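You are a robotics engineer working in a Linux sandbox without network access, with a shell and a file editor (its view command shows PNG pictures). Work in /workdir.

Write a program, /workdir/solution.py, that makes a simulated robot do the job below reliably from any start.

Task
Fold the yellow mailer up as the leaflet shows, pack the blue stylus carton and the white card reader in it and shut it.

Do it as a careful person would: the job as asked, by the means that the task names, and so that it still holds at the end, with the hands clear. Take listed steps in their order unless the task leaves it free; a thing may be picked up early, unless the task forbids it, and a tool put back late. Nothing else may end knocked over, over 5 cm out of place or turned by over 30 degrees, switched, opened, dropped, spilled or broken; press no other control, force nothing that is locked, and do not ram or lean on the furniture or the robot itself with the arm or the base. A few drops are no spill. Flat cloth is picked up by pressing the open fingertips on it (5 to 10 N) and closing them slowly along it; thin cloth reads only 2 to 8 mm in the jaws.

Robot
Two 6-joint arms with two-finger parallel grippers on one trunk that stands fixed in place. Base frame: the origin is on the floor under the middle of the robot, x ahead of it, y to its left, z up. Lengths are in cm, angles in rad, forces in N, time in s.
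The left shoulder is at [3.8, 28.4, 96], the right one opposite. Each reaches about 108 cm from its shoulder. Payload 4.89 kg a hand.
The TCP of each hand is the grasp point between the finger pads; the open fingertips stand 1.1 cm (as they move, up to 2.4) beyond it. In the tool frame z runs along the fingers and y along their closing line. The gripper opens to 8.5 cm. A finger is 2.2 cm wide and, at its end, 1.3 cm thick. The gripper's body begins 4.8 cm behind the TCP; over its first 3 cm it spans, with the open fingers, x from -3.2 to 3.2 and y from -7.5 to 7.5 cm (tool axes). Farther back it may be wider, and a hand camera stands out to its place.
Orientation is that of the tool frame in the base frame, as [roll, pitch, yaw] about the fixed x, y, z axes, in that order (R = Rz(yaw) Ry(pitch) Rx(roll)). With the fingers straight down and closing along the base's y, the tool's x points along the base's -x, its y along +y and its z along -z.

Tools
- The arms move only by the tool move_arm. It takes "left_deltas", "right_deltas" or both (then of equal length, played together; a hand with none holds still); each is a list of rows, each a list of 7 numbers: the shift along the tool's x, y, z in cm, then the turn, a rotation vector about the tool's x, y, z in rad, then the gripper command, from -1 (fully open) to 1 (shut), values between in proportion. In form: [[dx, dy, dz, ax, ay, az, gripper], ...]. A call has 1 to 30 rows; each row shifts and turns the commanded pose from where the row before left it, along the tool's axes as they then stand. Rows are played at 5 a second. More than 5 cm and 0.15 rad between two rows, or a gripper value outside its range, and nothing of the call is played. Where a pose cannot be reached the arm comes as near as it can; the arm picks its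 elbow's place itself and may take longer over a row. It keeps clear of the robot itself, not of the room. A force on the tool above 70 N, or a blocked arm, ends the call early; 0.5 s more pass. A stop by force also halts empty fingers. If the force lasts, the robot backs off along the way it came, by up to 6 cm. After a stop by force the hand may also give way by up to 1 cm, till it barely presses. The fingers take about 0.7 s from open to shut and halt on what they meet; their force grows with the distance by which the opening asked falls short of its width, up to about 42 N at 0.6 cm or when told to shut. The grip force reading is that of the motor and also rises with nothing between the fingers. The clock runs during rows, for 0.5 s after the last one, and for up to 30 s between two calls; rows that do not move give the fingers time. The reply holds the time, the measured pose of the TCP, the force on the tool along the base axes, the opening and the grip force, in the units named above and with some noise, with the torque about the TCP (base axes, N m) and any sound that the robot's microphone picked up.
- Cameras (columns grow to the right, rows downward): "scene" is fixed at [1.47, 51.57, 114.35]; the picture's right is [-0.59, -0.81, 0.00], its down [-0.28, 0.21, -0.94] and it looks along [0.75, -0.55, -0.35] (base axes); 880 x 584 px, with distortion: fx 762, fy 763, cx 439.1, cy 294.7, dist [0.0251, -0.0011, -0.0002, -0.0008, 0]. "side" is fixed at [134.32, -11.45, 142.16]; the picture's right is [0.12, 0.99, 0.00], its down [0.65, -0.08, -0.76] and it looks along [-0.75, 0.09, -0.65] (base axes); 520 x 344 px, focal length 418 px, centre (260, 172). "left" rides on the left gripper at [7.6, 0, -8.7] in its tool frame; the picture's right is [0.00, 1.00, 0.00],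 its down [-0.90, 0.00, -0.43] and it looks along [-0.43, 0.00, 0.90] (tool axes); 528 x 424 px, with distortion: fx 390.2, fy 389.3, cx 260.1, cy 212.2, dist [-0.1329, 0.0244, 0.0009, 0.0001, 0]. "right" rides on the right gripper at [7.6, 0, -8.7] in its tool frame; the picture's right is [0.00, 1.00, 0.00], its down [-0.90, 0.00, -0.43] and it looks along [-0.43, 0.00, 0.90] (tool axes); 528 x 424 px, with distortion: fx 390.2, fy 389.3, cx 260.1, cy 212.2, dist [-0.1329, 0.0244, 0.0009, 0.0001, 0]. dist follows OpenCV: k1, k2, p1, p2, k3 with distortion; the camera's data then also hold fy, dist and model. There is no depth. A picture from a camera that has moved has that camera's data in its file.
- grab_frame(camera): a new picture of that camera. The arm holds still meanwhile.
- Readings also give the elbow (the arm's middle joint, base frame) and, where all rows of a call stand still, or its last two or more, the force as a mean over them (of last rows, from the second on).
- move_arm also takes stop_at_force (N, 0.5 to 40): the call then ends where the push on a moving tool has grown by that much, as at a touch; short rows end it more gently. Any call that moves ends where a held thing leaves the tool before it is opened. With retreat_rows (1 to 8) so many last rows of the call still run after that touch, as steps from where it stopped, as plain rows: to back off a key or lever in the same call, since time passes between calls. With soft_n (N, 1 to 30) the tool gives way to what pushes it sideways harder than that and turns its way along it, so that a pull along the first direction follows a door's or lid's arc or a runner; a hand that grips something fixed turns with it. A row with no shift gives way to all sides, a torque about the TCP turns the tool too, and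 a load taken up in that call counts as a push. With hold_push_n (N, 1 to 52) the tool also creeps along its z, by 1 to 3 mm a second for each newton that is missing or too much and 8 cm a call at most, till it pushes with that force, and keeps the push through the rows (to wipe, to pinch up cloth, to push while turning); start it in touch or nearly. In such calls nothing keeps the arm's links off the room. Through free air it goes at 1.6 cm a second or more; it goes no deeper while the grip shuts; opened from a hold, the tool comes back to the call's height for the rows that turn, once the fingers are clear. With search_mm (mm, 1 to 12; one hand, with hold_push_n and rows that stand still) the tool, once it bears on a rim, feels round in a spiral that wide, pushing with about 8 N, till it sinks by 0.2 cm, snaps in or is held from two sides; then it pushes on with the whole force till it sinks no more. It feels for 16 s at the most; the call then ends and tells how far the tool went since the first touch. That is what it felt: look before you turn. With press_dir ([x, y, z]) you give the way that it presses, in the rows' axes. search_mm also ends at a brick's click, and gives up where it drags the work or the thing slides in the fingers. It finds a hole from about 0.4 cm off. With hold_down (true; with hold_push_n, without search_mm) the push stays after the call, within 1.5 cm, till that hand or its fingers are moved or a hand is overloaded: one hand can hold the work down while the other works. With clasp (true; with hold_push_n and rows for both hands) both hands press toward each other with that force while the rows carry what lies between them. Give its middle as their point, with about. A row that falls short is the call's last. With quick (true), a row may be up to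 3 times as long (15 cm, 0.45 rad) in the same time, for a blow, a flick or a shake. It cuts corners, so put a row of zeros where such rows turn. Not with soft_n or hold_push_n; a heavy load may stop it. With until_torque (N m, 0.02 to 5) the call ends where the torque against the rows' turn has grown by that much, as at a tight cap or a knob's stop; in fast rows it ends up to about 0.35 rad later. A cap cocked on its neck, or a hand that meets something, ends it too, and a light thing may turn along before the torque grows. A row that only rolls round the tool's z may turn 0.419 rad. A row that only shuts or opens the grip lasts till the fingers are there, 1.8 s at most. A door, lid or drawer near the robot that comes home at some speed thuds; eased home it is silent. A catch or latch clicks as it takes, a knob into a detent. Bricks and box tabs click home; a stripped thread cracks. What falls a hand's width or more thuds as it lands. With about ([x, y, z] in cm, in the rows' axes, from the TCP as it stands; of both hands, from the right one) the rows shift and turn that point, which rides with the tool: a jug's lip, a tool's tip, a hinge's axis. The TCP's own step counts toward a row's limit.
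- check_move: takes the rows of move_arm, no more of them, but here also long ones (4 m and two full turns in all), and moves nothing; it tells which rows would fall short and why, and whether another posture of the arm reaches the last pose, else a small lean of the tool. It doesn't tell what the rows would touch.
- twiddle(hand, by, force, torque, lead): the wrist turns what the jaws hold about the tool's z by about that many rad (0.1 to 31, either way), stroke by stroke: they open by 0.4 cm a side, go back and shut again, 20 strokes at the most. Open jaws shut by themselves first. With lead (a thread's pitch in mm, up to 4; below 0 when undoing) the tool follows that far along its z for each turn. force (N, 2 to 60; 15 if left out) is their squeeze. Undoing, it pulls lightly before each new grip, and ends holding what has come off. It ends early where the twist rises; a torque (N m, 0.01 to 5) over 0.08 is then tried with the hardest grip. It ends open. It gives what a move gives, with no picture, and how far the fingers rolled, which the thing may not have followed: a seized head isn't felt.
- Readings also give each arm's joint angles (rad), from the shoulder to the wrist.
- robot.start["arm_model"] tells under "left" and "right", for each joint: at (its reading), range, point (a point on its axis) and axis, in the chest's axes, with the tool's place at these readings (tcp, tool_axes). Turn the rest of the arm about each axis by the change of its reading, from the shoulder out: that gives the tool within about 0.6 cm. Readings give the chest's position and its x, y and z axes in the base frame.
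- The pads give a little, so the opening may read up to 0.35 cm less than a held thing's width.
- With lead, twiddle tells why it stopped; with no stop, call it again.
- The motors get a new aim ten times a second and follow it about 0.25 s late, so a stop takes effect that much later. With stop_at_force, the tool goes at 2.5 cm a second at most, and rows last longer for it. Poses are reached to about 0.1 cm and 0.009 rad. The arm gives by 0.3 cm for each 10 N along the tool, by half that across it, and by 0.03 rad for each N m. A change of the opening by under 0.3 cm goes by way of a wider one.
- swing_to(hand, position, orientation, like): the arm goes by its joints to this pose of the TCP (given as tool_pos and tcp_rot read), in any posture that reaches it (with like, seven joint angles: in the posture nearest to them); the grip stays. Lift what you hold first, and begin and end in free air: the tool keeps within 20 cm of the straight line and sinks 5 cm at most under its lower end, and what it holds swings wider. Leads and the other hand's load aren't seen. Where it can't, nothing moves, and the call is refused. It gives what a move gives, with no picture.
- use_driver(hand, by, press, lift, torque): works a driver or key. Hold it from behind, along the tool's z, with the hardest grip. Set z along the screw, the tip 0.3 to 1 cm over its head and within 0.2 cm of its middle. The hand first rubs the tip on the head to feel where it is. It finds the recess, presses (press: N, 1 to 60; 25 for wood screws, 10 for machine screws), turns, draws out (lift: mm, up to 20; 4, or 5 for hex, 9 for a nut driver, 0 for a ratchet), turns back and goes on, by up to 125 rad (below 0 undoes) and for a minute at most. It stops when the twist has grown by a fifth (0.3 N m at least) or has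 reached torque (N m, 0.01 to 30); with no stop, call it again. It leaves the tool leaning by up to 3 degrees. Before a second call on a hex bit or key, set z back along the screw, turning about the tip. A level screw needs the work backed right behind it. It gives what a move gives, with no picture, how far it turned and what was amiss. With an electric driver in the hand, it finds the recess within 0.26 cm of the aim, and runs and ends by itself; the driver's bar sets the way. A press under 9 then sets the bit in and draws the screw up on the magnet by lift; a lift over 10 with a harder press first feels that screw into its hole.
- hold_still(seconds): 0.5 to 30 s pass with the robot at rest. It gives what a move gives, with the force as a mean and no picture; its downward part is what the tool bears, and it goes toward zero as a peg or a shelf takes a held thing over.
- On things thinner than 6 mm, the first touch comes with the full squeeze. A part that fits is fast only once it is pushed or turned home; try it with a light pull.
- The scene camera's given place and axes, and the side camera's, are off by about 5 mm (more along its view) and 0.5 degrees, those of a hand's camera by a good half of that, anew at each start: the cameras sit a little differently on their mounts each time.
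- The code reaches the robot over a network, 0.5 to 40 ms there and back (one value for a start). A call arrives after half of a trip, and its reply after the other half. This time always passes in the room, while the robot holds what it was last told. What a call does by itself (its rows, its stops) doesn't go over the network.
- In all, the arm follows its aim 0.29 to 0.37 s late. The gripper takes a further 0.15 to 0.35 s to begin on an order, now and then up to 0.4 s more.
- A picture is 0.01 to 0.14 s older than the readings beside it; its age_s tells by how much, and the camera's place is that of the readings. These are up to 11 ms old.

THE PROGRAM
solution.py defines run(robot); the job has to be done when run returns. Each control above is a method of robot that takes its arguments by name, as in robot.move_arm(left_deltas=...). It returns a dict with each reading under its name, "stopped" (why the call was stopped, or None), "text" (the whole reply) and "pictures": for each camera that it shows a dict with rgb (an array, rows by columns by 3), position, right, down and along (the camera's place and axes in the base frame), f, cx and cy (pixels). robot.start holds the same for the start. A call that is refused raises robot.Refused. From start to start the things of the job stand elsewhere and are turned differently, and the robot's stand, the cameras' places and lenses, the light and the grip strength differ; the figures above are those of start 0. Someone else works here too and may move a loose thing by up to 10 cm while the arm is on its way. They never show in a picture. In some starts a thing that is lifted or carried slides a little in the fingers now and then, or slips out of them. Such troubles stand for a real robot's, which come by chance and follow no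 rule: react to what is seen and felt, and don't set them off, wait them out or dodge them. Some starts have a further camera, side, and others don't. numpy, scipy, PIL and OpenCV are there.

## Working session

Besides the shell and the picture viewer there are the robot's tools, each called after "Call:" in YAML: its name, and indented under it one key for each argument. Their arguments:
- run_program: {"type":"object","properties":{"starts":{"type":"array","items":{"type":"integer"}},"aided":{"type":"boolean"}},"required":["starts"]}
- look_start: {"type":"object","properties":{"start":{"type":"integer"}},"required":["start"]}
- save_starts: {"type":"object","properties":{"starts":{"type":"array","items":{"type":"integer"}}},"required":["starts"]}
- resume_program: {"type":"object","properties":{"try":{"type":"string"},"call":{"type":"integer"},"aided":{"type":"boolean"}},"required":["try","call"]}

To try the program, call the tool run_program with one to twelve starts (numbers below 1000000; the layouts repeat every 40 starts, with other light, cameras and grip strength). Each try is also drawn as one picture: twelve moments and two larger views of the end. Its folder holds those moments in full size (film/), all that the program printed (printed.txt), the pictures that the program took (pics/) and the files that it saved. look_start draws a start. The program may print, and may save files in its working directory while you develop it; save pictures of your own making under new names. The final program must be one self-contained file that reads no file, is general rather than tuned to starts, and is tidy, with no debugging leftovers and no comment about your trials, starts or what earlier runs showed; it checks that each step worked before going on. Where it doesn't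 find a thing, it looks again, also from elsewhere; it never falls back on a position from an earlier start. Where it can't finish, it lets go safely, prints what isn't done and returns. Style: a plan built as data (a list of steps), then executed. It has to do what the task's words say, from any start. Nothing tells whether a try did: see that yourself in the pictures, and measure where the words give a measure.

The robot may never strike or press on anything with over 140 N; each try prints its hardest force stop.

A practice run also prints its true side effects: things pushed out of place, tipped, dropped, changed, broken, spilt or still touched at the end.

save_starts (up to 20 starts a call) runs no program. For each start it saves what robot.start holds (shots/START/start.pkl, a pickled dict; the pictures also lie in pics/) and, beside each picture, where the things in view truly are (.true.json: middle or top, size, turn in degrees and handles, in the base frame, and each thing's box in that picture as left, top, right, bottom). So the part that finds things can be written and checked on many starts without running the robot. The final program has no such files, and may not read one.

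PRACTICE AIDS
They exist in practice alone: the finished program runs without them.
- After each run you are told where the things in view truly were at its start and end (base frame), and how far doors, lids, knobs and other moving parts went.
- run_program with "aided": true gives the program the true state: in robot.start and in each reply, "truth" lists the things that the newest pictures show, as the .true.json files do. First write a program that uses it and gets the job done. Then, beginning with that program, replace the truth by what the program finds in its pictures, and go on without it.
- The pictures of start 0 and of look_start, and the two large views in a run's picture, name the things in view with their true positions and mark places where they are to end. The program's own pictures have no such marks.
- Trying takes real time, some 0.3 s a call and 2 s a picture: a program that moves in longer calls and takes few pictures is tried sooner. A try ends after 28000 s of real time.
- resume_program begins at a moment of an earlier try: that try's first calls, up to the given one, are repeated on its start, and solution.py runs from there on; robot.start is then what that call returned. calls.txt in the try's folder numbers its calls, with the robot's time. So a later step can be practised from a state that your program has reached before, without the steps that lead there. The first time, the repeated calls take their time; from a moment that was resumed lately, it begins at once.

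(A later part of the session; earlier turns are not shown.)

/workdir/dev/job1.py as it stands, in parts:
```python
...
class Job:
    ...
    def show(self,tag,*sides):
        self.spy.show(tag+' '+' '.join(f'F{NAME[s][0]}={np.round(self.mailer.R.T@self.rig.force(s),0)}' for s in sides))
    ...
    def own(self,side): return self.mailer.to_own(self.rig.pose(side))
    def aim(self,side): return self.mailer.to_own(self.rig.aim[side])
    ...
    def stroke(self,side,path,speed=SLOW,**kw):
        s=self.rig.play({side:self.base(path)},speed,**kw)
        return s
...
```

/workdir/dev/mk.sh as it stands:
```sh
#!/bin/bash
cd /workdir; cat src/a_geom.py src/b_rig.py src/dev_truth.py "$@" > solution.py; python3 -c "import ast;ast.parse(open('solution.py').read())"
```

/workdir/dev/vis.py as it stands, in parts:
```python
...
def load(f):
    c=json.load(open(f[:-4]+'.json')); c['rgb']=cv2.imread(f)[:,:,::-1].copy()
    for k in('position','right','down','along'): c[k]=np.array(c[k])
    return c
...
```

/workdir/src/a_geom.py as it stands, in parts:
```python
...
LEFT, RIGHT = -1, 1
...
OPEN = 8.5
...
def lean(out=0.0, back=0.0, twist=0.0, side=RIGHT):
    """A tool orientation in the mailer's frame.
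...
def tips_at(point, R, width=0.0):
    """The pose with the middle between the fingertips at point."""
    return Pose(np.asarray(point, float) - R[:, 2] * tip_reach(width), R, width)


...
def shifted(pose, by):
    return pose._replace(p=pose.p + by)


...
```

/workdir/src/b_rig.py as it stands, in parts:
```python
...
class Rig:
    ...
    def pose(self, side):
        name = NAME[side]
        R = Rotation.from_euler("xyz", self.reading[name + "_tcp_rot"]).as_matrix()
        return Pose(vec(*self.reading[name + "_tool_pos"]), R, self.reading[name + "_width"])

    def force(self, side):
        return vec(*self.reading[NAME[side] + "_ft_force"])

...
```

```bash
cd /workdir; cat dev/job1.py dev/r.py
```

```text
READY={side:Pose(vec(side*19,-7,22),UPRIGHT,0.0) for side in NAME}
LOUD=True
def ramp(x,xs,ys): return float(np.interp(x,xs,ys))
class Job:
    def __init__(self,robot):
        self.spy=Spy(robot); self.rig=Rig(self.spy); self.look()
    def look(self):
        self.rig.picture('scene'); self.rig.picture('side'); self.mailer=self.spy.mailer()
    def show(self,tag,*sides):
        self.spy.show(tag+' '+' '.join(f'F{NAME[s][0]}={np.round(self.mailer.R.T@self.rig.force(s),0)}' for s in sides))
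    def base(self,path): return [self.mailer.to_base(p) for p in path]
    def own(self,side): return self.mailer.to_own(self.rig.pose(side))
    def aim(self,side): return self.mailer.to_own(self.rig.aim[side])
    def travel(self,side,*path,speed=FAST):
        if not self.rig.travel({side:self.base(path)},speed): print('   travel missed',self.own(side).p,path[-1].p)
    def stroke(self,side,path,speed=SLOW,**kw):
        s=self.rig.play({side:self.base(path)},speed,**kw)
        return s
    def trace(self,side,path,every,speed=SLOW):
        if not LOUD: every=99
        for i in range(0,len(path),every):
            self.stroke(side,path[i:i+every],speed); self.show(f'  {i}',side)
    def rest(self,side):
        p=self.aim(side); self.travel(side,shifted(p,Z*max(0,14-p.p[2])),READY[side])
    def hold(self,side,point,R,width,force=30,high=14):
        drop=abs(R[2,0])*1.1+abs(R[2,1])*(width/2+.75)
        P=tips_at(vec(*point,CARD+drop),R,width)
        self.travel(side,shifted(P,high*Z),shifted(P,0.8*Z))
        self.stroke(side,[shifted(P,-.3*Z)],CREEP*2)
        self.rig.push_down(side,force); self.show(f'hold',side)
    def let_go(self,side):
        p=self.own(side)._replace(width=self.rig.aim[side].width)
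        self.travel(side,shifted(p,4*Z),speed=BRISK); self.rest(side)
    def slide(self,origin,yaw):
        for attempt in range(5):
            m=self.mailer; d=wrap(yaw-m.yaw)
            if abs(d)<3 and norm(m.origin-origin)<1: return
            n=int(np.ceil(abs(d)/70+1e-9)); d/=n
            mid=vec(0,6,0); c0=m.origin+m.R@mid; c1=origin+turn(Z,yaw)@mid
            at=lambda f: Mailer(c0+(c1-c0)*f-turn(Z,m.yaw+d*f)@mid,m.yaw+d*f)
            across=at(.5).R.T@-Y
            pairs=[((11.5,0),(-11.5,0)),((11,8),(-11,-2)),((6.5,14),(-7,-7)),((0,16),(0,-7.5)),((-6.5,14),(7,-7)),((-11,8),(11,-2))]
            pairs+=[p[::-1] for p in pairs]
            a,b=max(pairs,key=lambda p:unit(np.subtract(*p))@across[:2])
            R=at(.5).R.T@turn(Z,-90)@UPRIGHT
            P={RIGHT:tips_at(vec(*a,CARD),R),LEFT:tips_at(vec(*b,CARD),R)}
            self.rig.travel({s:[m.to_base(shifted(P[s],h*Z)) for h in(12,1)] for s in P})
            self.rig.play({s:[at(f).to_base(shifted(P[s],-.5*Z)) for f in[0,0,*np.linspace(0,1,12),1]] for s in P},1.2); self.show('sl',LEFT,RIGHT)
            self.rig.travel({s:[at(1).to_base(shifted(P[s],h*Z)) for h in(2,10)] for s in P})
            self.look(); self.show('slid')
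    def edge(self,folds,name,along):
        """free edge of a panel (outer face), the way out along it, and its outer normal"""
        m=self.mailer.refolded(folds); e,n=m.spot(name,PANELS[name].length,along)
        return e,unit(e-m.spot(name,0,along)[0]),n
    def on_edge(self,folds,name,along,R,press,depth):
        e,out,n=self.edge(folds,name,along)
        face=R[:,0]*-np.sign(R[:,0]@vec(*PANELS[name].out,0))
        return tips_at(e-out*press+R[:,2]*depth-face*1.1,R)
    def above_table(self,pose,gap=.15):
        low=(pose.p+pose.R[:,2]*tip_reach(0))[2]-tip_extent(pose.R,Z)
        return shifted(pose,pose.R[:,2]*max(0,gap-low)/pose.R[2,2])
    def pry(self,side,name,along,R,top=75):
        E=lambda a,press: self.on_edge({name:a},name,along,R,press,0)
        self.travel(side,shifted(E(0,-1),12*Z),shifted(E(0,-1),Z)); self.travel(side,E(0,-1),speed=SLOW)
        self.stroke(side,[E(0,.7)]*3,.3); self.show('press',side)
        self.stroke(side,[E(a,.7) for a in[1.5,3,5,7.5,*span(10,top,4)]]+[E(top,.7)]); self.show('top',side)
        self.stroke(side,[E(top,-.8),E(top,-3)],SLOW); self.show('pried'); self.mailer=self.spy.mailer(); self.need(name,22)
    def front(self):
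        U=3.2; self.hold(LEFT,(-1,2.8),lean(0,25,0),OPEN,35); self.mailer=self.spy.mailer()
        self.pry(RIGHT,'front',U,lean()); m=self.mailer; a0=m.folds['front']
        R=lean(0,-30); E=lambda a,press: self.above_table(self.on_edge({'front':a},'front',U,R,press,1.4))
        away=shifted(E(a0,0),-1.5*Y)
        self.travel(RIGHT,shifted(away,6*Z),away,speed=BRISK)
        P=lambda a: tips_on(*m.refolded({'front':a}).spot('front',4.3,U),lean(ramp(a,(90,150),(0,8)),ramp(a,(140,170),(-30,-18)),0,RIGHT))
        self.stroke(RIGHT,[E(a,ramp(a,(45,60),(.25,0))) for a in span(a0,58,4)]+[P(a) for a in span(62,130,8)])
        for i in range(2):
            self.stroke(RIGHT,[P(a) for a in span(130,162,5)]+[P(162)]*2); self.show('held',RIGHT)
            self.stroke(RIGHT,[P(a) for a in span(162,70,10)],BRISK); self.show('free')
            if i==0: self.stroke(RIGHT,[P(a) for a in span(70,130,10)],BRISK)
        self.rest(RIGHT); self.let_go(LEFT); self.look(); self.need('front',82)
    def pinch_pose(self,folds,name,radius,along,R,width=0.0):
        """R as for the panel standing upright"""
        m=self.mailer.refolded(folds); p,n=m.spot(name,radius,along); out=PANELS[name].out
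        return tips_at(p-n*CARD/2,m.placing(name)[0]@turn((out[1],-out[0],0),-90)@R,width)
    def back(self):
        self.hold(RIGHT,(4,.5),lean(30,0,90),4,35); self.mailer=m=self.spy.mailer()
        U=2.0
        self.travel(LEFT,READY[LEFT]._replace(p=vec(-12,18,22)))
        self.pry(LEFT,'tuck',3.5,lean()); m=self.mailer; a0=m.folds['tuck']
        R=lean(0,0,90,LEFT); W=5.5; D=2.3
        def E(a,press,w=W):
            e,out,n=self.edge({'tuck':a},'tuck',U); return tips_at(e-out*press-D*Z-Y*w/2,R,w)
        away=shifted(E(a0,0),.8*Y)
        self.travel(LEFT,shifted(away,8*Z),away,speed=BRISK)
        self.stroke(LEFT,[E(a,ramp(a,(60,85),(.25,0))) for a in span(a0,86,4)])
        G=lambda a: self.pinch_pose({'back':a,'lid':0,'tuck':max(0,86-a)},'tuck',5.18-D+.2,U,R)
        self.stroke(LEFT,[between(E(86,0),G(0),f) for f in(.3,.6,.8,1,1,1,1)]); self.show(f'pinched {self.rig.pose(LEFT).width}',LEFT)
        self.travel(RIGHT,shifted(self.aim(RIGHT),3*Z)); self.hold(RIGHT,(14.2,0),lean(40,0,90),7,35,3)
        self.stroke(LEFT,[G(a) for a in span(0,130,4)]+[G(130)],BRISK); self.show('swung',LEFT)
        self.stroke(LEFT,[G(a) for a in span(130,72,5)],2.0)
        self.stroke(LEFT,[G(72)._replace(width=5)]*5); self.show('open',LEFT)
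        self.travel(LEFT,shifted(self.aim(LEFT),6*Z)); self.mailer=m=self.spy.mailer(); a0=m.folds['back']-8
        P=lambda a: tips_on(*m.refolded({'back':a,'lid':0}).spot('back',ramp(a,(70,110,130),(15,7,4.5)),0),lean(ramp(a,(70,110),(22,10)),ramp(a,(55,90,110,140,165),(28,20,15,0,-5)),0,LEFT))
        self.travel(LEFT,shifted(P(a0),vec(-3,3,10)),P(a0))
        self.stroke(LEFT,[P(a) for a in span(a0,130,4)],BRISK); self.show('130',LEFT)
        for i in range(3):
            self.stroke(LEFT,[P(a) for a in span(130,162,5)]+[P(162)]*2); self.show('held',LEFT)
            self.stroke(LEFT,[P(a) for a in span(162,78,6)],BRISK); self.show('free')
            if i<2: self.stroke(LEFT,[P(a) for a in span(78,130,6)],BRISK)
        self.travel(LEFT,shifted(self.aim(LEFT),vec(-3,2,12)),shifted(self.aim(LEFT),vec(-22,0,12))); self.rest(LEFT); self.let_go(RIGHT); self.look(); self.show('back'); self.need('back',80)
    def ear_path(self,end,side):
        m=self.mailer; name=(end+' ear',side); a0=m.folds[name]
        if end=='back':
            R=lambda a: lean(ramp(a,(50,110),(45,25)),ramp(a,(-50,0,30,70),(20,8,-5,-22)),ramp(a,(10,90),(80,0)),side); h=2.7
        else:
            R=lambda a: lean(ramp(a,(0,60,140),(20,20,0)),ramp(a,(-50,0,60,140),(-15,-20,-15,-8)),0,side); h=-2.7
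        return lambda a: tips_on(*m.refolded({name:a}).spot(name,3.4,np.sign(h)*ramp(a,(20,85),(1.9,2.8))),R(a))
    def ear(self,end,side):
        self.mailer=self.spy.mailer(); P=self.ear_path(end,side); a0=self.mailer.folds[end+' ear',side]-18
        s=P(a0); self.travel(side,shifted(s,-9*s.R[:,2]),s)
        self.stroke(side,[P(a) for a in span(a0,160,7)]+[P(160)],1.0,stop_at_force=12); self.show('held',side)
        self.stroke(side,[P(a) for a in span(160,70,10)],BRISK)
        s=P(70); self.travel(side,shifted(s,-9*s.R[:,2]+side*X)); self.show(end); self.need((end+' ear',side),70)
    def need(self,name,a):
        if self.spy.mailer().folds[name]<a: raise Failed(name)
    def straddle(self,side):
        self.hold(side,(side*10.5,-.8),lean(0,-10),OPEN,35); self.mailer=self.spy.mailer()
    def upright(self,side):
        m=self.mailer=self.spy.mailer()
        P=lambda a: tips_on(*m.refolded({'front':a}).spot('front',4.3,side*3),lean(10,-30,0,side))
        self.travel(side,shifted(P(55),10*Z),P(55)); self.stroke(side,[P(a) for a in span(55,97,6)]+[P(97),P(70)]); self.travel(side,shifted(P(70),vec(side*8,0,20)))
        P=lambda a: tips_on(*m.refolded({'back':a,'lid':0}).spot('back',14.5,side*3),lean(10,ramp(a,(60,100),(32,10)),0,side))
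        self.travel(side,shifted(P(100),vec(side*8,0,14)),shifted(P(62),12*Z),P(62)); self.stroke(side,[P(a) for a in span(62,100,3)]+[P(100),P(80)],BRISK); self.show('upright')
        self.travel(side,shifted(P(80),12*Z),shifted(P(80),vec(side*20,0,12))); self.rest(side)
    def roll(self,side):
        outer,top,inner=[(n,side) for n in('outer','top','inner')]; V=-2.4
        def F(a,b): t=ramp(b,(30,130,180),(0,20,90)); return {outer:a,top:t,inner:b-t}
        if self.mailer.folds[inner]<20: self.pry(side,inner,V,lean(0,0,90,side),66)
        m=self.mailer
        B=lambda a: ramp(a,(0,50,88),(58,58,70))
        P=lambda a: self.above_table(tips_on(*m.refolded(F(a,B(a))).spot(inner,ramp(a,(25,72),(1.7,3.3)),ramp(a,(30,70),(V,0))),lean(ramp(a,(0,30),(35,28)),0,ramp(a,(30,68),(90,0)),side)))
        away=shifted(P(0),5*side*X)
        self.travel(side,shifted(away,6*Z),away,speed=BRISK)
        self.stroke(side,[P(0)]); self.show('under',side)
        self.trace(side,[P(a) for a in span(0,72,4)],6,1.0); self.need(outer,50)
        def G(a,b,spare):
            p,n=m.refolded(F(a,b)).spot(inner,3.6,0); R=lean(min(28,.6*(180-b)),0,0,side); across=unit(side*X-R[:,2]*(R[:,2]@(side*X)))
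            w=(8.97+spare-side*p[0])/abs(across[0])*ramp(a,(72,80),(0,1))
            return tips_at(p+across*w/2,R,w)
        path=[G(a,B(a),ramp(a,(80,88),(2,.8))) for a in span(74,88,2)]
        path+=[G(ramp(b,(70,100),(88,90)),b,ramp(b,(85,105),(.8,0))) for b in span(74,180,4)]
        for i in range(0,len(path),6): self.stroke(side,path[i:i+6],.5); self.show(f' r{i}',side)
        P=G(90,180,0)
        self.stroke(side,[P._replace(width=0)]*5); self.show(f'pinched {self.rig.pose(side).width}',side)
        self.stroke(side,[shifted(P,-.7*Z)._replace(width=0)]*5,.3); self.show(f'down {self.rig.pose(side).width}',side)
        self.stroke(side,[P._replace(width=6)]*7); self.show(f'open',side)
def run(robot):
  try:
    j=Job(robot); j.rig.aim[LEFT]=j.rig.aim[LEFT]._replace(width=0); j.rig.aim[RIGHT]=j.rig.aim[RIGHT]._replace(width=OPEN); j.show('')
    j.roll(LEFT)
  except Failed as e: print('FAILED',e)
```

```bash
cd /workdir; ls runs/023_start5 runs/023_start5/film runs/023_start5/pics | head -60; cat runs/023_start5/printed.txt; tail -30 runs/023_start5/calls.txt | cut -c1-200; ls pics
```

```text
runs/023_start5:
calls.txt
film
film.png
pics
printed.txt
solution.py

runs/023_start5/film:
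00_37s.png
01_56s.png
02_79s.png
03_91s.png
04_111s.png
05_137s.png
06_165s.png
07_198s.png
08_242s.png
09_276s.png
10_308s.png
11_357s.png

runs/023_start5/pics:
163_side.json
163_side.png
164_scene.json
164_scene.png
165_side.json
165_side.png
#2   front=87 back=86 feL=85 beL=80 feR=83 beR=77 @ 60.6 12.2 74.1 -87.0 0
#5 press Fl=[-20.  -1.   2.] 
#6 top Fl=[-10.  -5.  18.] innerL=62
#7 pried  innerL=29
#9 under Fl=[-3. -1.  0.] topL=6 innerL=48
#10   0 Fl=[-2. -0. -0.] outerL=23 innerL=40
#11   6 Fl=[-2. -1.  0.] outerL=48 innerL=42
#12   12 Fl=[-0.  0.  1.] beL=85 outerL=70 topL=8 innerL=50
#13   18 Fl=[-1.  0.  1.] feL=87 outerL=75
#14  r0 Fl=[-0. -1.  1.] feL=90 beL=90 outerL=90
#15  r6 Fl=[ 0. -1.  2.] topL=12 innerL=71
#16  r12 Fl=[-0. -1.  1.] innerL=93
#17  r18 Fl=[-1. -1.  2.] outerL=85 topL=8 innerL=119
   ! 18 stopped in row 6 (left hand): the held thing left the tool; the commanded pose is now the measured one
#18  r24 Fl=[ 1. -0. -0.] outerL=90 topL=20 innerL=131
#19  r30 Fl=[3. 0. 3.] topL=53 innerL=123
#20 pinched 0.92 Fl=[0. 2. 2.] topL=58
#21 down 0.92 Fl=[-2. -5. 20.] innerL=121
#22 open Fl=[0. 0. 0.] outerL=86 topL=40 innerL=100
122 292.2 s move_arm
123 294.5 s move_arm
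124 298.2 s move_arm
125 302.7 s move_arm
126 305.4 s move_arm
127 307.7 s move_arm
128 307.7 s grab_frame
129 307.8 s grab_frame
130 307.8 s grab_frame
131 307.8 s grab_frame
132 312.0 s move_arm
133 313.4 s move_arm
134 315.7 s move_arm
135 320.4 s move_arm
136 322.5 s move_arm
137 325.6 s move_arm
138 327.9 s move_arm
139 329.8 s move_arm
140 332.3 s move_arm
141 335.4 s move_arm
142 336.3 s move_arm
143 338.4 s move_arm
144 341.0 s move_arm
145 342.9 s move_arm
146 345.4 s move_arm
147 348.0 s move_arm
148 350.6 s move_arm
149 352.8 s move_arm
150 354.8 s move_arm
151 357.1 s move_arm
a.png
b.png
leaf.png
m0.png
m1.png
m2.png
```

View /workdir/start0/pics/000_scene.png

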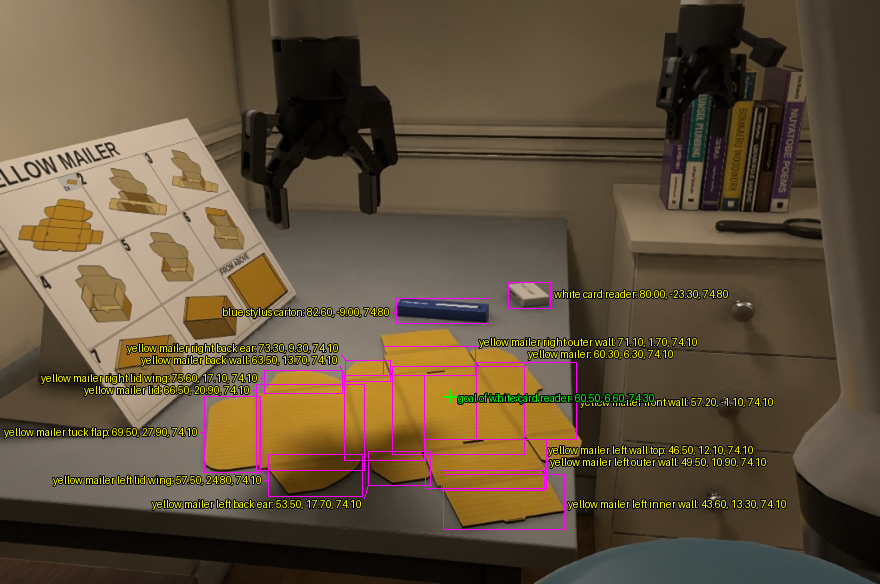

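View /workdir/pics/leaf.png

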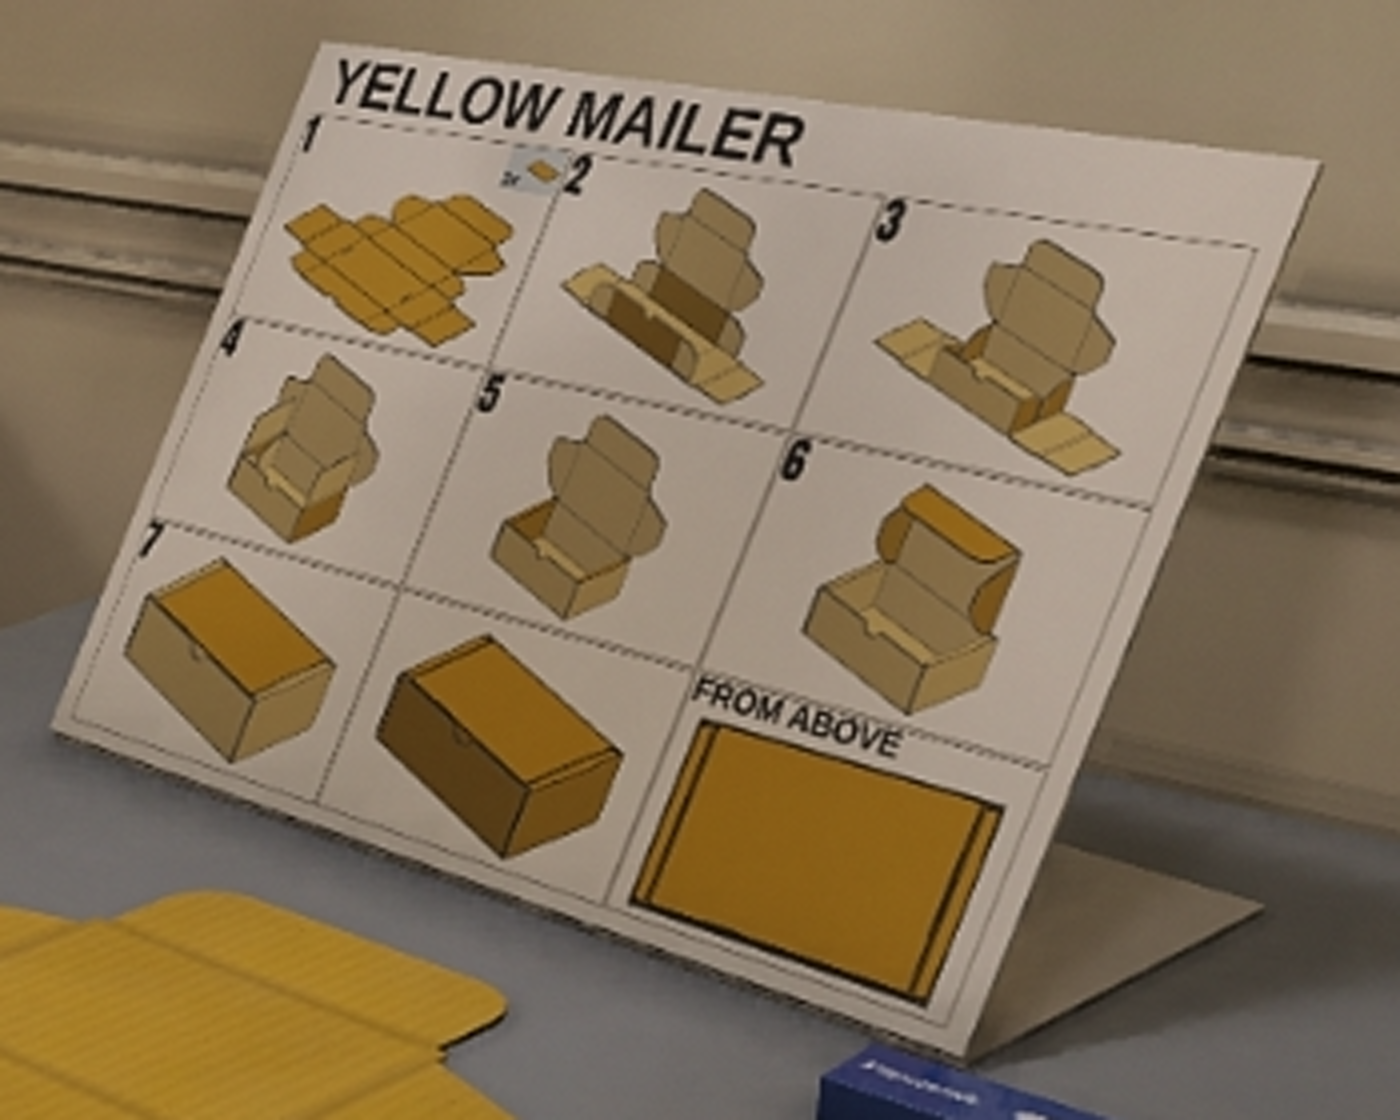

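View /workdir/runs/023_start5/film.png

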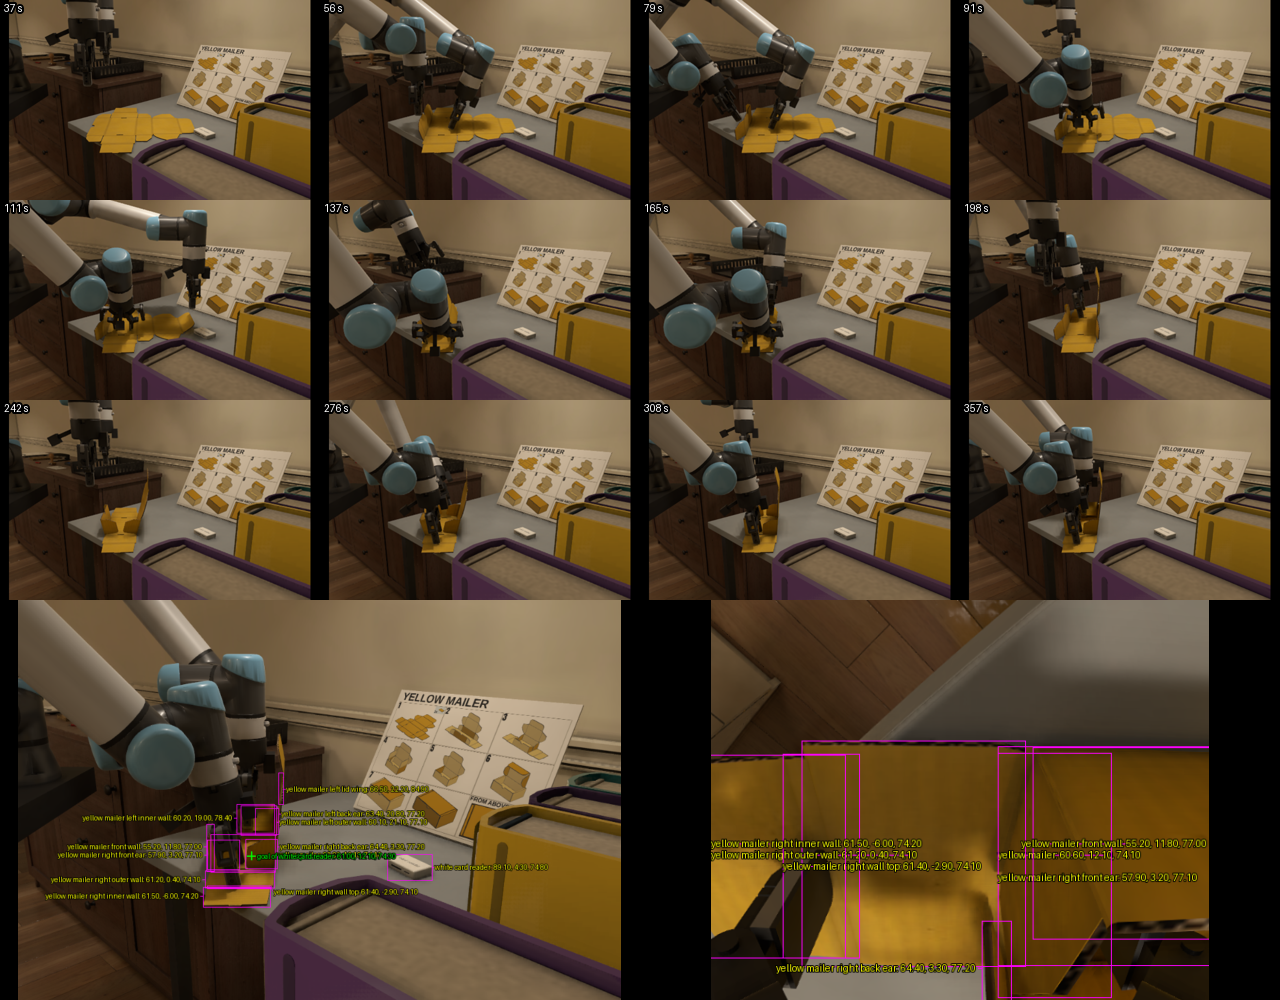

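```bash
cd /workdir; cat dev/clear.py dev/d3.py dev/vis.py; python3 - <<'E'
import json
d=json.load(open('shots/5/pics/000_scene.true.json')) if True else None
for t in (d if isinstance(d,list) else d.get('things',d)):
    print(str(t)[:420])
E
```

```text
import sys,pickle; sys.path.insert(0,'/workdir/src')
from a_geom import *
import numpy as np
np.set_printoptions(precision=2,suppress=True,linewidth=150)
def boxes(w):
    t=tip_reach(w); B={}
    def add(n,x,y,z,R=None,c=None): B[n]=(np.array([np.mean(x),np.mean(y),np.mean(z)]) if c is None else c,np.abs([x[1]-x[0],y[1]-y[0],z[1]-z[0]])/2,np.eye(3) if R is None else R)
    for s,n in((1,'+'),(-1,'-')):
        add('pad'+n,(-1.1,1.1),(s*w/2,s*(w/2+.75)),(t-3.75,t))
        add('pad_b'+n,(-1.1,1.1),(s*(w/2+.7),s*(w/2+1.3)),(t-3.9,t-.7))
        add('knuckle'+n,(-1.35,1.35),(s*w/2,s*(w/2+3.0)),(t-5.5,t-4.1))
        a=np.array([0,s*(w/2+.9),t-4.4]); b=np.array([0,s*1.3,-8.1]); d=unit(a-b)
        add('link'+n,(-1.95,1.95),(-.65,.65),(0,norm(a-b)+1.2),np.column_stack([X,np.cross(d,X),d]),(a+b)/2)
        add('outer'+n,(-1.7,1.7),(s*5.9,s*7.4),(-9.2,-3.5))
    add('palm0',(-1.5,1.5),(-2.6,2.6),(-6.5,-4.8)); add('palm',(-2,2),(-6,6),(-9.3,-6.5))
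    for k in range(2):
        add(f'body{k}',(-3.3,3.3),(-3.3,3.3),(-20,-8.8),turn(Z,45*k))
        add(f'wrist{k}',(-4.2,4.2),(-4.2,4.2),(-30,-18.5),turn(Z,45*k))
    add('cam',(-1.4,1.4),(-1.4,1.4),(-1.4,1.4),turn(Y,-25),np.array([7.9,0,-9.6])); add('stick',(3,7),(-.7,.7),(-12,-10))
    add('box',(-5.6,-3),(-1.6,1.6),(-11.7,-7.6))
    return B
_g=np.linspace(-1,1,7); _S=np.array([(a,b,c) for a in _g for b in _g for c in _g if max(abs(a),abs(b),abs(c))==1])
def wb(pose): return {n:(pose.p+pose.R@c,h,pose.R@R) for n,(c,h,R) in boxes(pose.width).items()}
def pts(b): return b[0]+(_S*b[1])@b[2].T
def sdf(b,P):
    q=np.abs((P-b[0])@b[2])-b[1]; return np.linalg.norm(np.maximum(q,0),axis=1)+np.minimum(q.max(1),0)
_PP={}
for n,p in PANELS.items():
    o=np.array(p.outline,np.float32); g=np.array([(a,b) for a in np.arange(o[:,0].min(),o[:,0].max()+.01,.4) for b in np.arange(o[:,1].min(),o[:,1].max()+.01,.4) if cv2.pointPolygonTest(o,(float(a),float(b)),False)>=0])
    e=np.vstack([np.linspace(a,b,int(norm(a-b)/.25)+2) for a,b in zip(o,np.roll(o,-1,0))]); g=np.vstack([g,e]); _PP[n]=np.c_[g,np.full(len(g),CARD/2)]
def cloud(m):
    C={}
    for n in PANELS: R,t=m.placing(n); C[n]=_PP[n]@R.T+t
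    return C
def vs_mailer(pose,m,C=None):
    C=C or cloud(m); out=[]; names=list(C); P=np.vstack([C[n] for n in names]); idx=np.cumsum([0]+[len(C[n]) for n in names])[:-1]
    for k,b in wb(pose).items():
        d=np.minimum.reduceat(sdf(b,P),idx)-CARD/2
        out+=[(x,k,n) for x,n in zip(d,names)]
        out.append((b[0][2]-np.abs(b[2][2])@b[1],k,'table'))
    return sorted(out,key=lambda x:x[0])
def vs_hand(a,b):
    A,B=wb(a),wb(b); kb=list(B); P=np.vstack([pts(B[k]) for k in kb]); best=(99,)
    for k,x in A.items():
        d=sdf(x,P); i=d.argmin()
        if d[i]<best[0]: best=(d[i],k,kb[i//len(_S)])
    return best
def nm(n): return n if isinstance(n,str) else n[0]+'LR'[n[1]>0]
def report(tag,pose,m,other=None,skip=(),n=3):
    v=[x for x in vs_mailer(pose,m) if not(x[1].startswith('pad') and (x[2] in skip))]; seen=set(); o=[]
    for d,k,p in v:
        if p not in seen: seen.add(p); o.append(f'{k}/{nm(p)} {d:.1f}')
    s=' ; '.join(o[:n])
    if other is not None: d,a,b=vs_hand(pose,other); s+=f' || {a}/{b} {d:.1f}'
    print(tag,s)
exec(open('/workdir/dev/kin.py').read().replace('Rot.','Rotation.'))
_am=pickle.load(open('/workdir/shots/0/start.pkl','rb'))['arm_model']; KIN={s:Kin(_am[NAME[s]]) for s in NAME}
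def reach(side,pose,origin=(60,12,74)):
    P=Mailer(origin,-90).to_base(pose); k=KIN[side]; q=k.at.copy(); p0,R0=k.fk(q)[:2]; w=rotvec(P.R@R0.T)
    for f in(.25,.5,.75,1): q,ok=k.ik(p0+(P.p-p0)*f,Rotation.from_rotvec(w*f).as_matrix()@R0,q)
    return ok and bool(np.all((q>k.rng[:,0])&(q<k.rng[:,1]))),q
def draw(m,poses,out,views=((25,-110),(25,-20),(89,-90)),S=14,size=(520,520),ctr=(0,3,8)):
    F=[]
    for n,p in PANELS.items():
        R,t=m.placing(n); F.append((np.c_[np.array(p.outline),np.full(len(p.outline),CARD/2)]@R.T+t,(40,190,240)))
    for i,pose in enumerate(poses):
        for c,h,R in wb(pose).values():
            for ax in range(3):
                for s in(-1,1):
                    q=np.zeros((4,3)); q[:,ax]=s; q[:,(ax+1)%3]=(-1,1,1,-1); q[:,(ax+2)%3]=(-1,-1,1,1); F.append((c+(q*h)@R.T,((200,130,110),(120,120,210))[i%2]))
    ims=[]
    for el,az in views:
        d=vec(cos(el)*cos(az),cos(el)*sin(az),sin(el)); r=unit(np.cross(Z,d)); up=np.cross(d,r)
        im=np.full((*size,3),255,np.uint8); zb=np.full(size,-1e9); yy,xx=np.mgrid[:size[0],:size[1]]
        for P,col in F:
            P=P-ctr; q=np.c_[size[1]/2+S*P@r,size[0]/2-S*P@up]; nrm=sum(np.cross(a,b) for a,b in zip(P,np.roll(P,-1,0))); nrm=unit(nrm)
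            if abs(nrm@d)<1e-2: continue
            k=np.zeros(size,np.uint8); cv2.fillPoly(k,[q.round().astype(np.int32)],1); cv2.polylines(k,[q.round().astype(np.int32)],True,2)
            i=np.nonzero(k); z=np.clip((nrm@P[0]-(i[1]-size[1]/2)/S*(nrm@r)+(i[0]-size[0]/2)/S*(nrm@up))/(nrm@d),(P@d).min(),(P@d).max()); ok=z>zb[i]
            i=(i[0][ok],i[1][ok]); zb[i]=z[ok]; im[i]=np.array(col)*(0.55+0.45*abs(nrm@unit(vec(.3,-.5,.8))))*np.where(k[i]==2,.4,1)[:,None]
        ims.append(im)
    im=np.hstack(ims)
    if out: cv2.imwrite(out,im)
    return im
from clear import *
exec(open('/workdir/src/b_rig.py').read()); exec(open('/workdir/dev/job1.py').read())
j=Job.__new__(Job)
for bk in(90,):
  j.mailer=m=Mailer((0,0,0),0,{'front':90,'back':bk,'lid':5,'tuck':19})
  H=tips_at((-10.5,-.8,CARD),lean(0,-10),OPEN)
  for end in('front','back'):
    P=j.ear_path(end,1)
    for a in(-50,0,30,60,90,120,155):
        k=m.refolded({(end+' ear',1):a}|({('front ear',1):78} if end=='back' else {}))
        report(f'{end} {a} {reach(1,P(a))[0]}',P(a),k,H,skip=[(end+' ear',1)],n=2)
report('H',H,m,skip=['base',('outer',-1),('top',-1),'table'],n=4)
import numpy as np,cv2,json
def load(f):
    c=json.load(open(f[:-4]+'.json')); c['rgb']=cv2.imread(f)[:,:,::-1].copy()
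    for k in('position','right','down','along'): c[k]=np.array(c[k])
    return c
def project(c,P):
    q=(np.asarray(P)-c['position'])@np.column_stack([c['right'],c['down'],c['along']])
    z=q[...,2]; zz=np.where(z>0.1,z,0.1); x=q[...,0]/zz;y=q[...,1]/zz
    k1,k2,p1,p2,k3=c.get('dist',[0]*5); r=x*x+y*y
    s=1+r*(k1+r*(k2+r*k3))
    u=c['f']*(x*s+2*p1*x*y+p2*(r+2*x*x))+c['cx']; v=c.get('fy',c['f'])*(y*s+p1*(r+2*y*y)+2*p2*x*y)+c['cy']
    bad=(z<=0.1)|(r>1.6)
    return np.stack([np.where(bad,-1e4,u),np.where(bad,-1e4,v)],-1)
def ortho(c,o,u,v,ur,vr,s):
    a,b=np.meshgrid(np.arange(ur[0],ur[1],1/s),np.arange(vr[1],vr[0],-1/s))
    P=np.array(o)+a[...,None]*u+b[...,None]*v
    m=project(c,P).astype(np.float32)
    return cv2.remap(c['rgb'],m[...,0],m[...,1],cv2.INTER_CUBIC)
{'name': 'yellow mailer', 'centre': [63.9, 6.0, 74.1], 'size': [17.6, 10.3, 0.3], 'yaw': -26.0, 'tilt': 0, 'foot_top_z': [74.0, 74.3], 'box': [266, 359, 441, 419]}
{'name': 'blue stylus carton', 'centre': [102.6, -7.3, 74.8], 'size': [13.0, 3.2, 1.7], 'yaw': -114.0, 'tilt': 0, 'foot_top_z': [74.0, 75.7]}
{'name': 'yellow mailer inside', 'top': [64.1, 6.3, 74.3], 'size': [13.2, 7.6], 'yaw': -26.0}
{'name': 'white card reader', 'centre': [87.1, 9.8, 74.8], 'size': [6.6, 4.2, 1.6], 'yaw': -92.0, 'tilt': 0, 'foot_top_z': [74.0, 75.6], 'box': [529, 355, 568, 387]}
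{'name': 'yellow mailer right front ear', 'centre': [70.0, -5.9, 74.1], 'handles': [[71.7, -6.3, 74.1]], 'moves': 'turns', 'axis': [-0.44, -0.9, 0.0], 'pivot': [67.9, -5.1, 74.1], 'now': -0.0, 'shut_open': [90.0, 0.0], 'box': [369, 419, 418, 443]}
{'name': 'yellow mailer front wall', 'centre': [60.4, -1.2, 74.1], 'moves': 'turns', 'axis': [-0.9, 0.44, 0.0], 'pivot': [61.6, 1.3, 74.1], 'now': 0.0, 'shut_open': [90.0, 0.0], 'box': [234, 388, 397, 442]}
{'name': 'yellow mailer right outer wall', 'centre': [74.4, 0.8, 74.1], 'moves': 'turns', 'axis': [-0.44, -0.9, 0.0], 'pivot': [71.8, 2.1, 74.1], 'now': -0.0, 'shut_open': [90.0, 0.0], 'box': [399, 384, 488, 423]}
{'name': 'yellow mailer right wall top', 'centre': [77.3, -0.7, 74.1], 'moves': 'turns', 'axis': [-0.44, -0.9, 0.0], 'pivot': [77.0, -0.5, 74.1], 'now': -0.0, 'shut_open': [90.0, 0.0], 'box': [473, 394, 491, 406]}
{'name': 'yellow mailer right inner wall', 'centre': [80.2, -2.0, 74.1], 'handles': [[82.0, -3.0, 74.1]], 'moves': 'turns', 'axis': [-0.44, -0.9, 0.0], 'pivot': [77.6, -0.8, 74.1], 'now': -0.0, 'shut_open': [90.0, 0.0], 'box': [482, 396, 537, 409]}
{'name': 'yellow mailer left lid wing', 'centre': [62.1, 24.6, 74.1], 'handles': [[60.8, 26.4, 74.1]], 'moves': 'turns', 'axis': [0.44, 0.9, 0.0], 'pivot': [63.9, 23.5, 74.1], 'now': 0.0, 'shut_open': [90.0, 0.0], 'box': [337, 325, 383, 347]}
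{'name': 'yellow mailer tuck flap', 'centre': [74.2, 27.0, 74.1], 'handles': [[75.0, 28.6, 74.1]], 'moves': 'turns', 'axis': [0.9, -0.44, 0.0], 'pivot': [73.1, 24.7, 74.1], 'now': -0.0, 'shut_open': [90.0, 0.0], 'box': [390, 318, 491, 342]}
{'name': 'yellow mailer left front ear', 'centre': [50.8, 3.6, 74.1], 'handles': [[49.4, 4.7, 74.1]], 'moves': 'turns', 'axis': [0.44, 0.9, 0.0], 'pivot': [52.7, 2.4, 74.1], 'now': -0.0, 'shut_open': [90.0, 0.0], 'box': [213, 383, 267, 408]}
{'name': 'yellow mailer lid', 'centre': [70.9, 20.3, 74.1], 'moves': 'turns', 'axis': [0.9, -0.44, 0.0], 'pivot': [68.7, 15.8, 74.1], 'now': -0.0, 'shut_open': [90.0, 0.0], 'box': [350, 325, 485, 367]}
{'name': 'magnifying glass', 'centre': [66.5, -56.6, 82.9], 'size': [19.0, 8.3, 1.8], 'yaw': -131.0, 'tilt': 0, 'foot_top_z': [82.0, 83.8], 'handles': [[69.6, -53.0, 82.9]]}
{'name': 'yellow mailer left back ear', 'centre': [57.7, 17.8, 74.1], 'handles': [[56.1, 18.2, 74.1]], 'moves': 'turns', 'axis': [0.44, 0.9, 0.0], 'pivot': [59.9, 17.0, 74.1], 'now': 0.0, 'shut_open': [90.0, 0.0], 'box': [293, 344, 343, 360]}
{'name': 'yellow mailer right back ear', 'centre': [77.0, 8.3, 74.1], 'handles': [[78.4, 7.2, 74.1]], 'moves': 'turns', 'axis': [-0.44, -0.9, 0.0], 'pivot': [75.1, 9.5, 74.1], 'now': 0.0, 'shut_open': [90.0, 0.0], 'box': [441, 368, 489, 391]}
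```

```bash
cd /workdir; cat > dev/r.py <<'E'
def run(robot):
  try:
    j=Job(robot); j.rig.aim[LEFT]=j.rig.aim[LEFT]._replace(width=0); j.rig.aim[RIGHT]=j.rig.aim[RIGHT]._replace(width=OPEN); j.show('')
    P=j.aim(LEFT); print(P.p, P.R)
    for w in(.78,.6):
        j.stroke(LEFT,[P._replace(width=1.5)]*4+[shifted(P,.5*Z)._replace(width=1.5)]*2+[shifted(P,.5*Z)._replace(width=w)]*5); j.show(f'w {w} {j.rig.pose(LEFT).width} g {j.rig.reading["left_gripper_force"]}',LEFT)
        for d in(.3,1,1.7):
            j.stroke(LEFT,[shifted(P,-d*Z)._replace(width=w)]*4,.3); j.show(f'  d {d} {j.rig.pose(LEFT).width} z {j.own(LEFT).p[2]:.2f}',LEFT)
        j.stroke(LEFT,[shifted(P,-1*Z)._replace(width=3)]*5); j.show('open',LEFT)
  except Failed as e: print('FAILED',e)
E
dev/mk.sh dev/job1.py dev/r.py
```

```text
(no output)
```

Call:
resume_program:
  try: "runs/023_start5"
  call: 149
  aided: true

```text
start 5: the program ran to its end; ended at 375 s after 12 calls; force stops 0; side effects: mailer is still touched; mailer right roll is still touched; mailer right inner is still touched; mailer left inner is still touched; picture: runs/024_start5/film.png
truly, at the start (base frame, cm): yellow mailer middle [63.9, 6.0, 74.1], turned -26.0 degrees; blue stylus carton middle [102.6, -7.3, 74.8], turned -114.0 degrees; yellow mailer inside top [64.1, 6.3, 74.3], turned -26.0 degrees; white card reader middle [87.1, 9.8, 74.8], turned -92.0 degrees; yellow mailer right front ear middle [70.0, -5.9, 74.1], turned to -0.0 degrees (shut 90.0, open 0.0); yellow mailer front wall middle [60.4, -1.2, 74.1], turned to 0.0 degrees (shut 90.0, open 0.0); yellow mailer right outer wall middle [74.4, 0.8, 74.1], turned to -0.0 degrees (shut 90.0, open 0.0); yellow mailer right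 wall top middle [77.3, -0.7, 74.1], turned to -0.0 degrees (shut 90.0, open 0.0); yellow mailer right inner wall middle [80.2, -2.0, 74.1], turned to -0.0 degrees (shut 90.0, open 0.0); yellow mailer left lid wing middle [62.1, 24.6, 74.1], turned to 0.0 degrees (shut 90.0, open 0.0); yellow mailer tuck flap middle [74.2, 27.0, 74.1], turned to -0.0 degrees (shut 90.0, open 0.0); yellow mailer left front ear middle [50.8, 3.6, 74.1], turned to -0.0 degrees (shut 90.0, open 0.0); yellow mailer lid middle [70.9, 20.3, 74.1], turned to -0.0 degrees (shut 90.0, open 0.0); magnifying glass middle [66.5, -56.6, 82.9], turned -131.0 degrees; yellow mailer left back ear middle [57.7, 17.8, 74.1], turned to 0.0 degrees (shut 90.0, open 0.0); yellow mailer right back ear middle [77.0, 8.3, 74.1], turned to 0.0 degrees (shut 90.0, open 0.0)
truly, at the end (base frame, cm): yellow mailer middle [60.6, 12.1, 74.1], turned -87.0 degrees; blue stylus carton middle [102.6, -7.3, 74.8], turned -114.0 degrees; yellow mailer inside top [61.0, 12.2, 74.3], turned -87.0 degrees; white card reader middle [89.1, 4.3, 74.8], turned -56.0 degrees; yellow mailer left outer wall middle [60.1, 21.0, 77.1], turned to 89.5 degrees (shut 90.0, open 0.0); yellow mailer left inner wall middle [60.2, 19.8, 77.6], turned to 114.3 degrees (shut 90.0, open 0.0); yellow mailer right outer wall middle [61.2, 0.4, 74.1], turned to -0.0 degrees (shut 90.0, open 0.0); yellow mailer left wall top middle [60.1, 20.7, 80.2], turned to 52.0 degrees (shut 90.0, open 0.0); yellow mailer left front ear middle [57.0, 20.5, 77.1], turned to 89.4 degrees (shut 90.0, open 0.0); yellow mailer right front ear middle [57.9, 3.2, 77.1], turned to 82.9 degrees (shut 90.0, open 0.0); yellow mailer left back ear middle [63.4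, 20.8, 77.2], turned to 89.4 degrees (shut 90.0, open 0.0); yellow mailer right wall top middle [61.4, -2.8, 74.1], turned to -0.0 degrees (shut 90.0, open 0.0); yellow mailer right back ear middle [64.4, 3.3, 77.2], turned to 77.3 degrees (shut 90.0, open 0.0); yellow mailer right inner wall middle [61.5, -6.0, 74.2], turned to 0.3 degrees (shut 90.0, open 0.0); yellow mailer left lid wing middle [66.6, 22.3, 84.9], turned to 0.2 degrees (shut 90.0, open 0.0); yellow mailer front wall middle [55.2, 11.9, 77.0], turned to 86.1 degrees (shut 90.0, open 0.0)
truly, parts that move: yellow mailer right front ear turns from 90 (shut) to 0 (open) degrees: -0 at the start, -0 to 83 on the way, 82.9 at the end; yellow mailer front wall turns from 90 (shut) to 0 (open) degrees: 0 at the start, 0 to 86.6 on the way, 86.1 at the end; yellow mailer right outer wall turns from 90 (shut) to 0 (open) degrees: -0 at the start, -0.1 to -0 on the way, -0 at the end; yellow mailer right wall top turns from 90 (shut) to 0 (open) degrees: -0 at the start, -0.2 to -0 on the way, -0 at the end; yellow mailer right inner wall turns from 90 (shut) to 0 (open) degrees: -0 at the start, -0 to 0.3 on the way, 0.3 at the end; yellow mailer left lid wing turns from 90 (shut) to 0 (open) degrees: 0 at the start, 0 to 0.2 on the way, 0.2 at the end; yellow mailer tuck flap turns from 90 (shut) to 0 (open) degrees: -0 at the start, -0 to -0 on the way, -0 at the end; yellow mailer left front ear turns from 90 (shut) to 0 (open) degrees: -0 at the start, -0 to 90 on the way, 89.4 at the end
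#2   front=86 feL=90 beL=90 outerL=90 topL=58 innerL=121 feR=83 beR=77 @ 60.6 12.1 74.1 -87.0 0
[-8.5  -0.05  4.85] [[ 0. -1. -0.]
 [-1. -0.  0.]
 [-0.  0. -1.]]
#3 w 0.78 0.91 g 13.9 Fl=[ 4. -1.  1.] 
#4   d 0.3 0.91 z 4.95 Fl=[ 3. -5. 15.] topL=60 innerL=119
#5   d 1 0.91 z 4.34 Fl=[ 2. -2. 17.] back=82
#6   d 1.7 0.91 z 3.75 Fl=[ 3. -0. 16.] topL=62 innerL=118
#7 open Fl=[1. 0. 0.] topL=51 innerL=116
#8 w 0.6 0.93 g 22.6 Fl=[3. 1. 0.] topL=58 innerL=121
#9   d 0.3 0.93 z 5.12 Fl=[-1. -4. 17.] 
#10   d 1 0.93 z 4.81 Fl=[-2. -5. 27.] topL=61 innerL=118
#11   d 1.7 0.93 z 4.28 Fl=[-0. -0. 27.] 
#12 open Fl=[ 1. -1. -1.] topL=52 innerL=114
```

```bash
cd /workdir; cat > dev/r.py <<'E'
def run(robot):
  try:
    j=Job(robot); j.rig.aim[LEFT]=j.rig.aim[LEFT]._replace(width=0); j.rig.aim[RIGHT]=j.rig.aim[RIGHT]._replace(width=OPEN); j.show('')
    P=j.aim(LEFT); w=1.25
    j.stroke(LEFT,[P._replace(width=w)]*4); j.show(f'w {w} {j.rig.pose(LEFT).width}',LEFT)
    Q=lambda z: tips_at((-8.5,2.3,z),lean(0,-40,0,LEFT),w)
    j.stroke(LEFT,[Q(3.2)]*2,.5); j.show('leaned',LEFT)
    for z in(2.6,2.1,1.6,1.2,.8,.4):
        j.stroke(LEFT,[Q(z)]*3,.3); j.show(f'  z {z} {j.rig.pose(LEFT).width} dz {j.own(LEFT).p[2]-Q(z).p[2]:.2f}',LEFT)
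        if j.rig.force(LEFT)[2]>28: break
    j.stroke(LEFT,[Q(3)]*2+[Q(3)._replace(width=6)]*5); j.show('open',LEFT)
  except Failed as e: print('FAILED',e)
E
dev/mk.sh dev/job1.py dev/r.py
```

```text
(no output)
```

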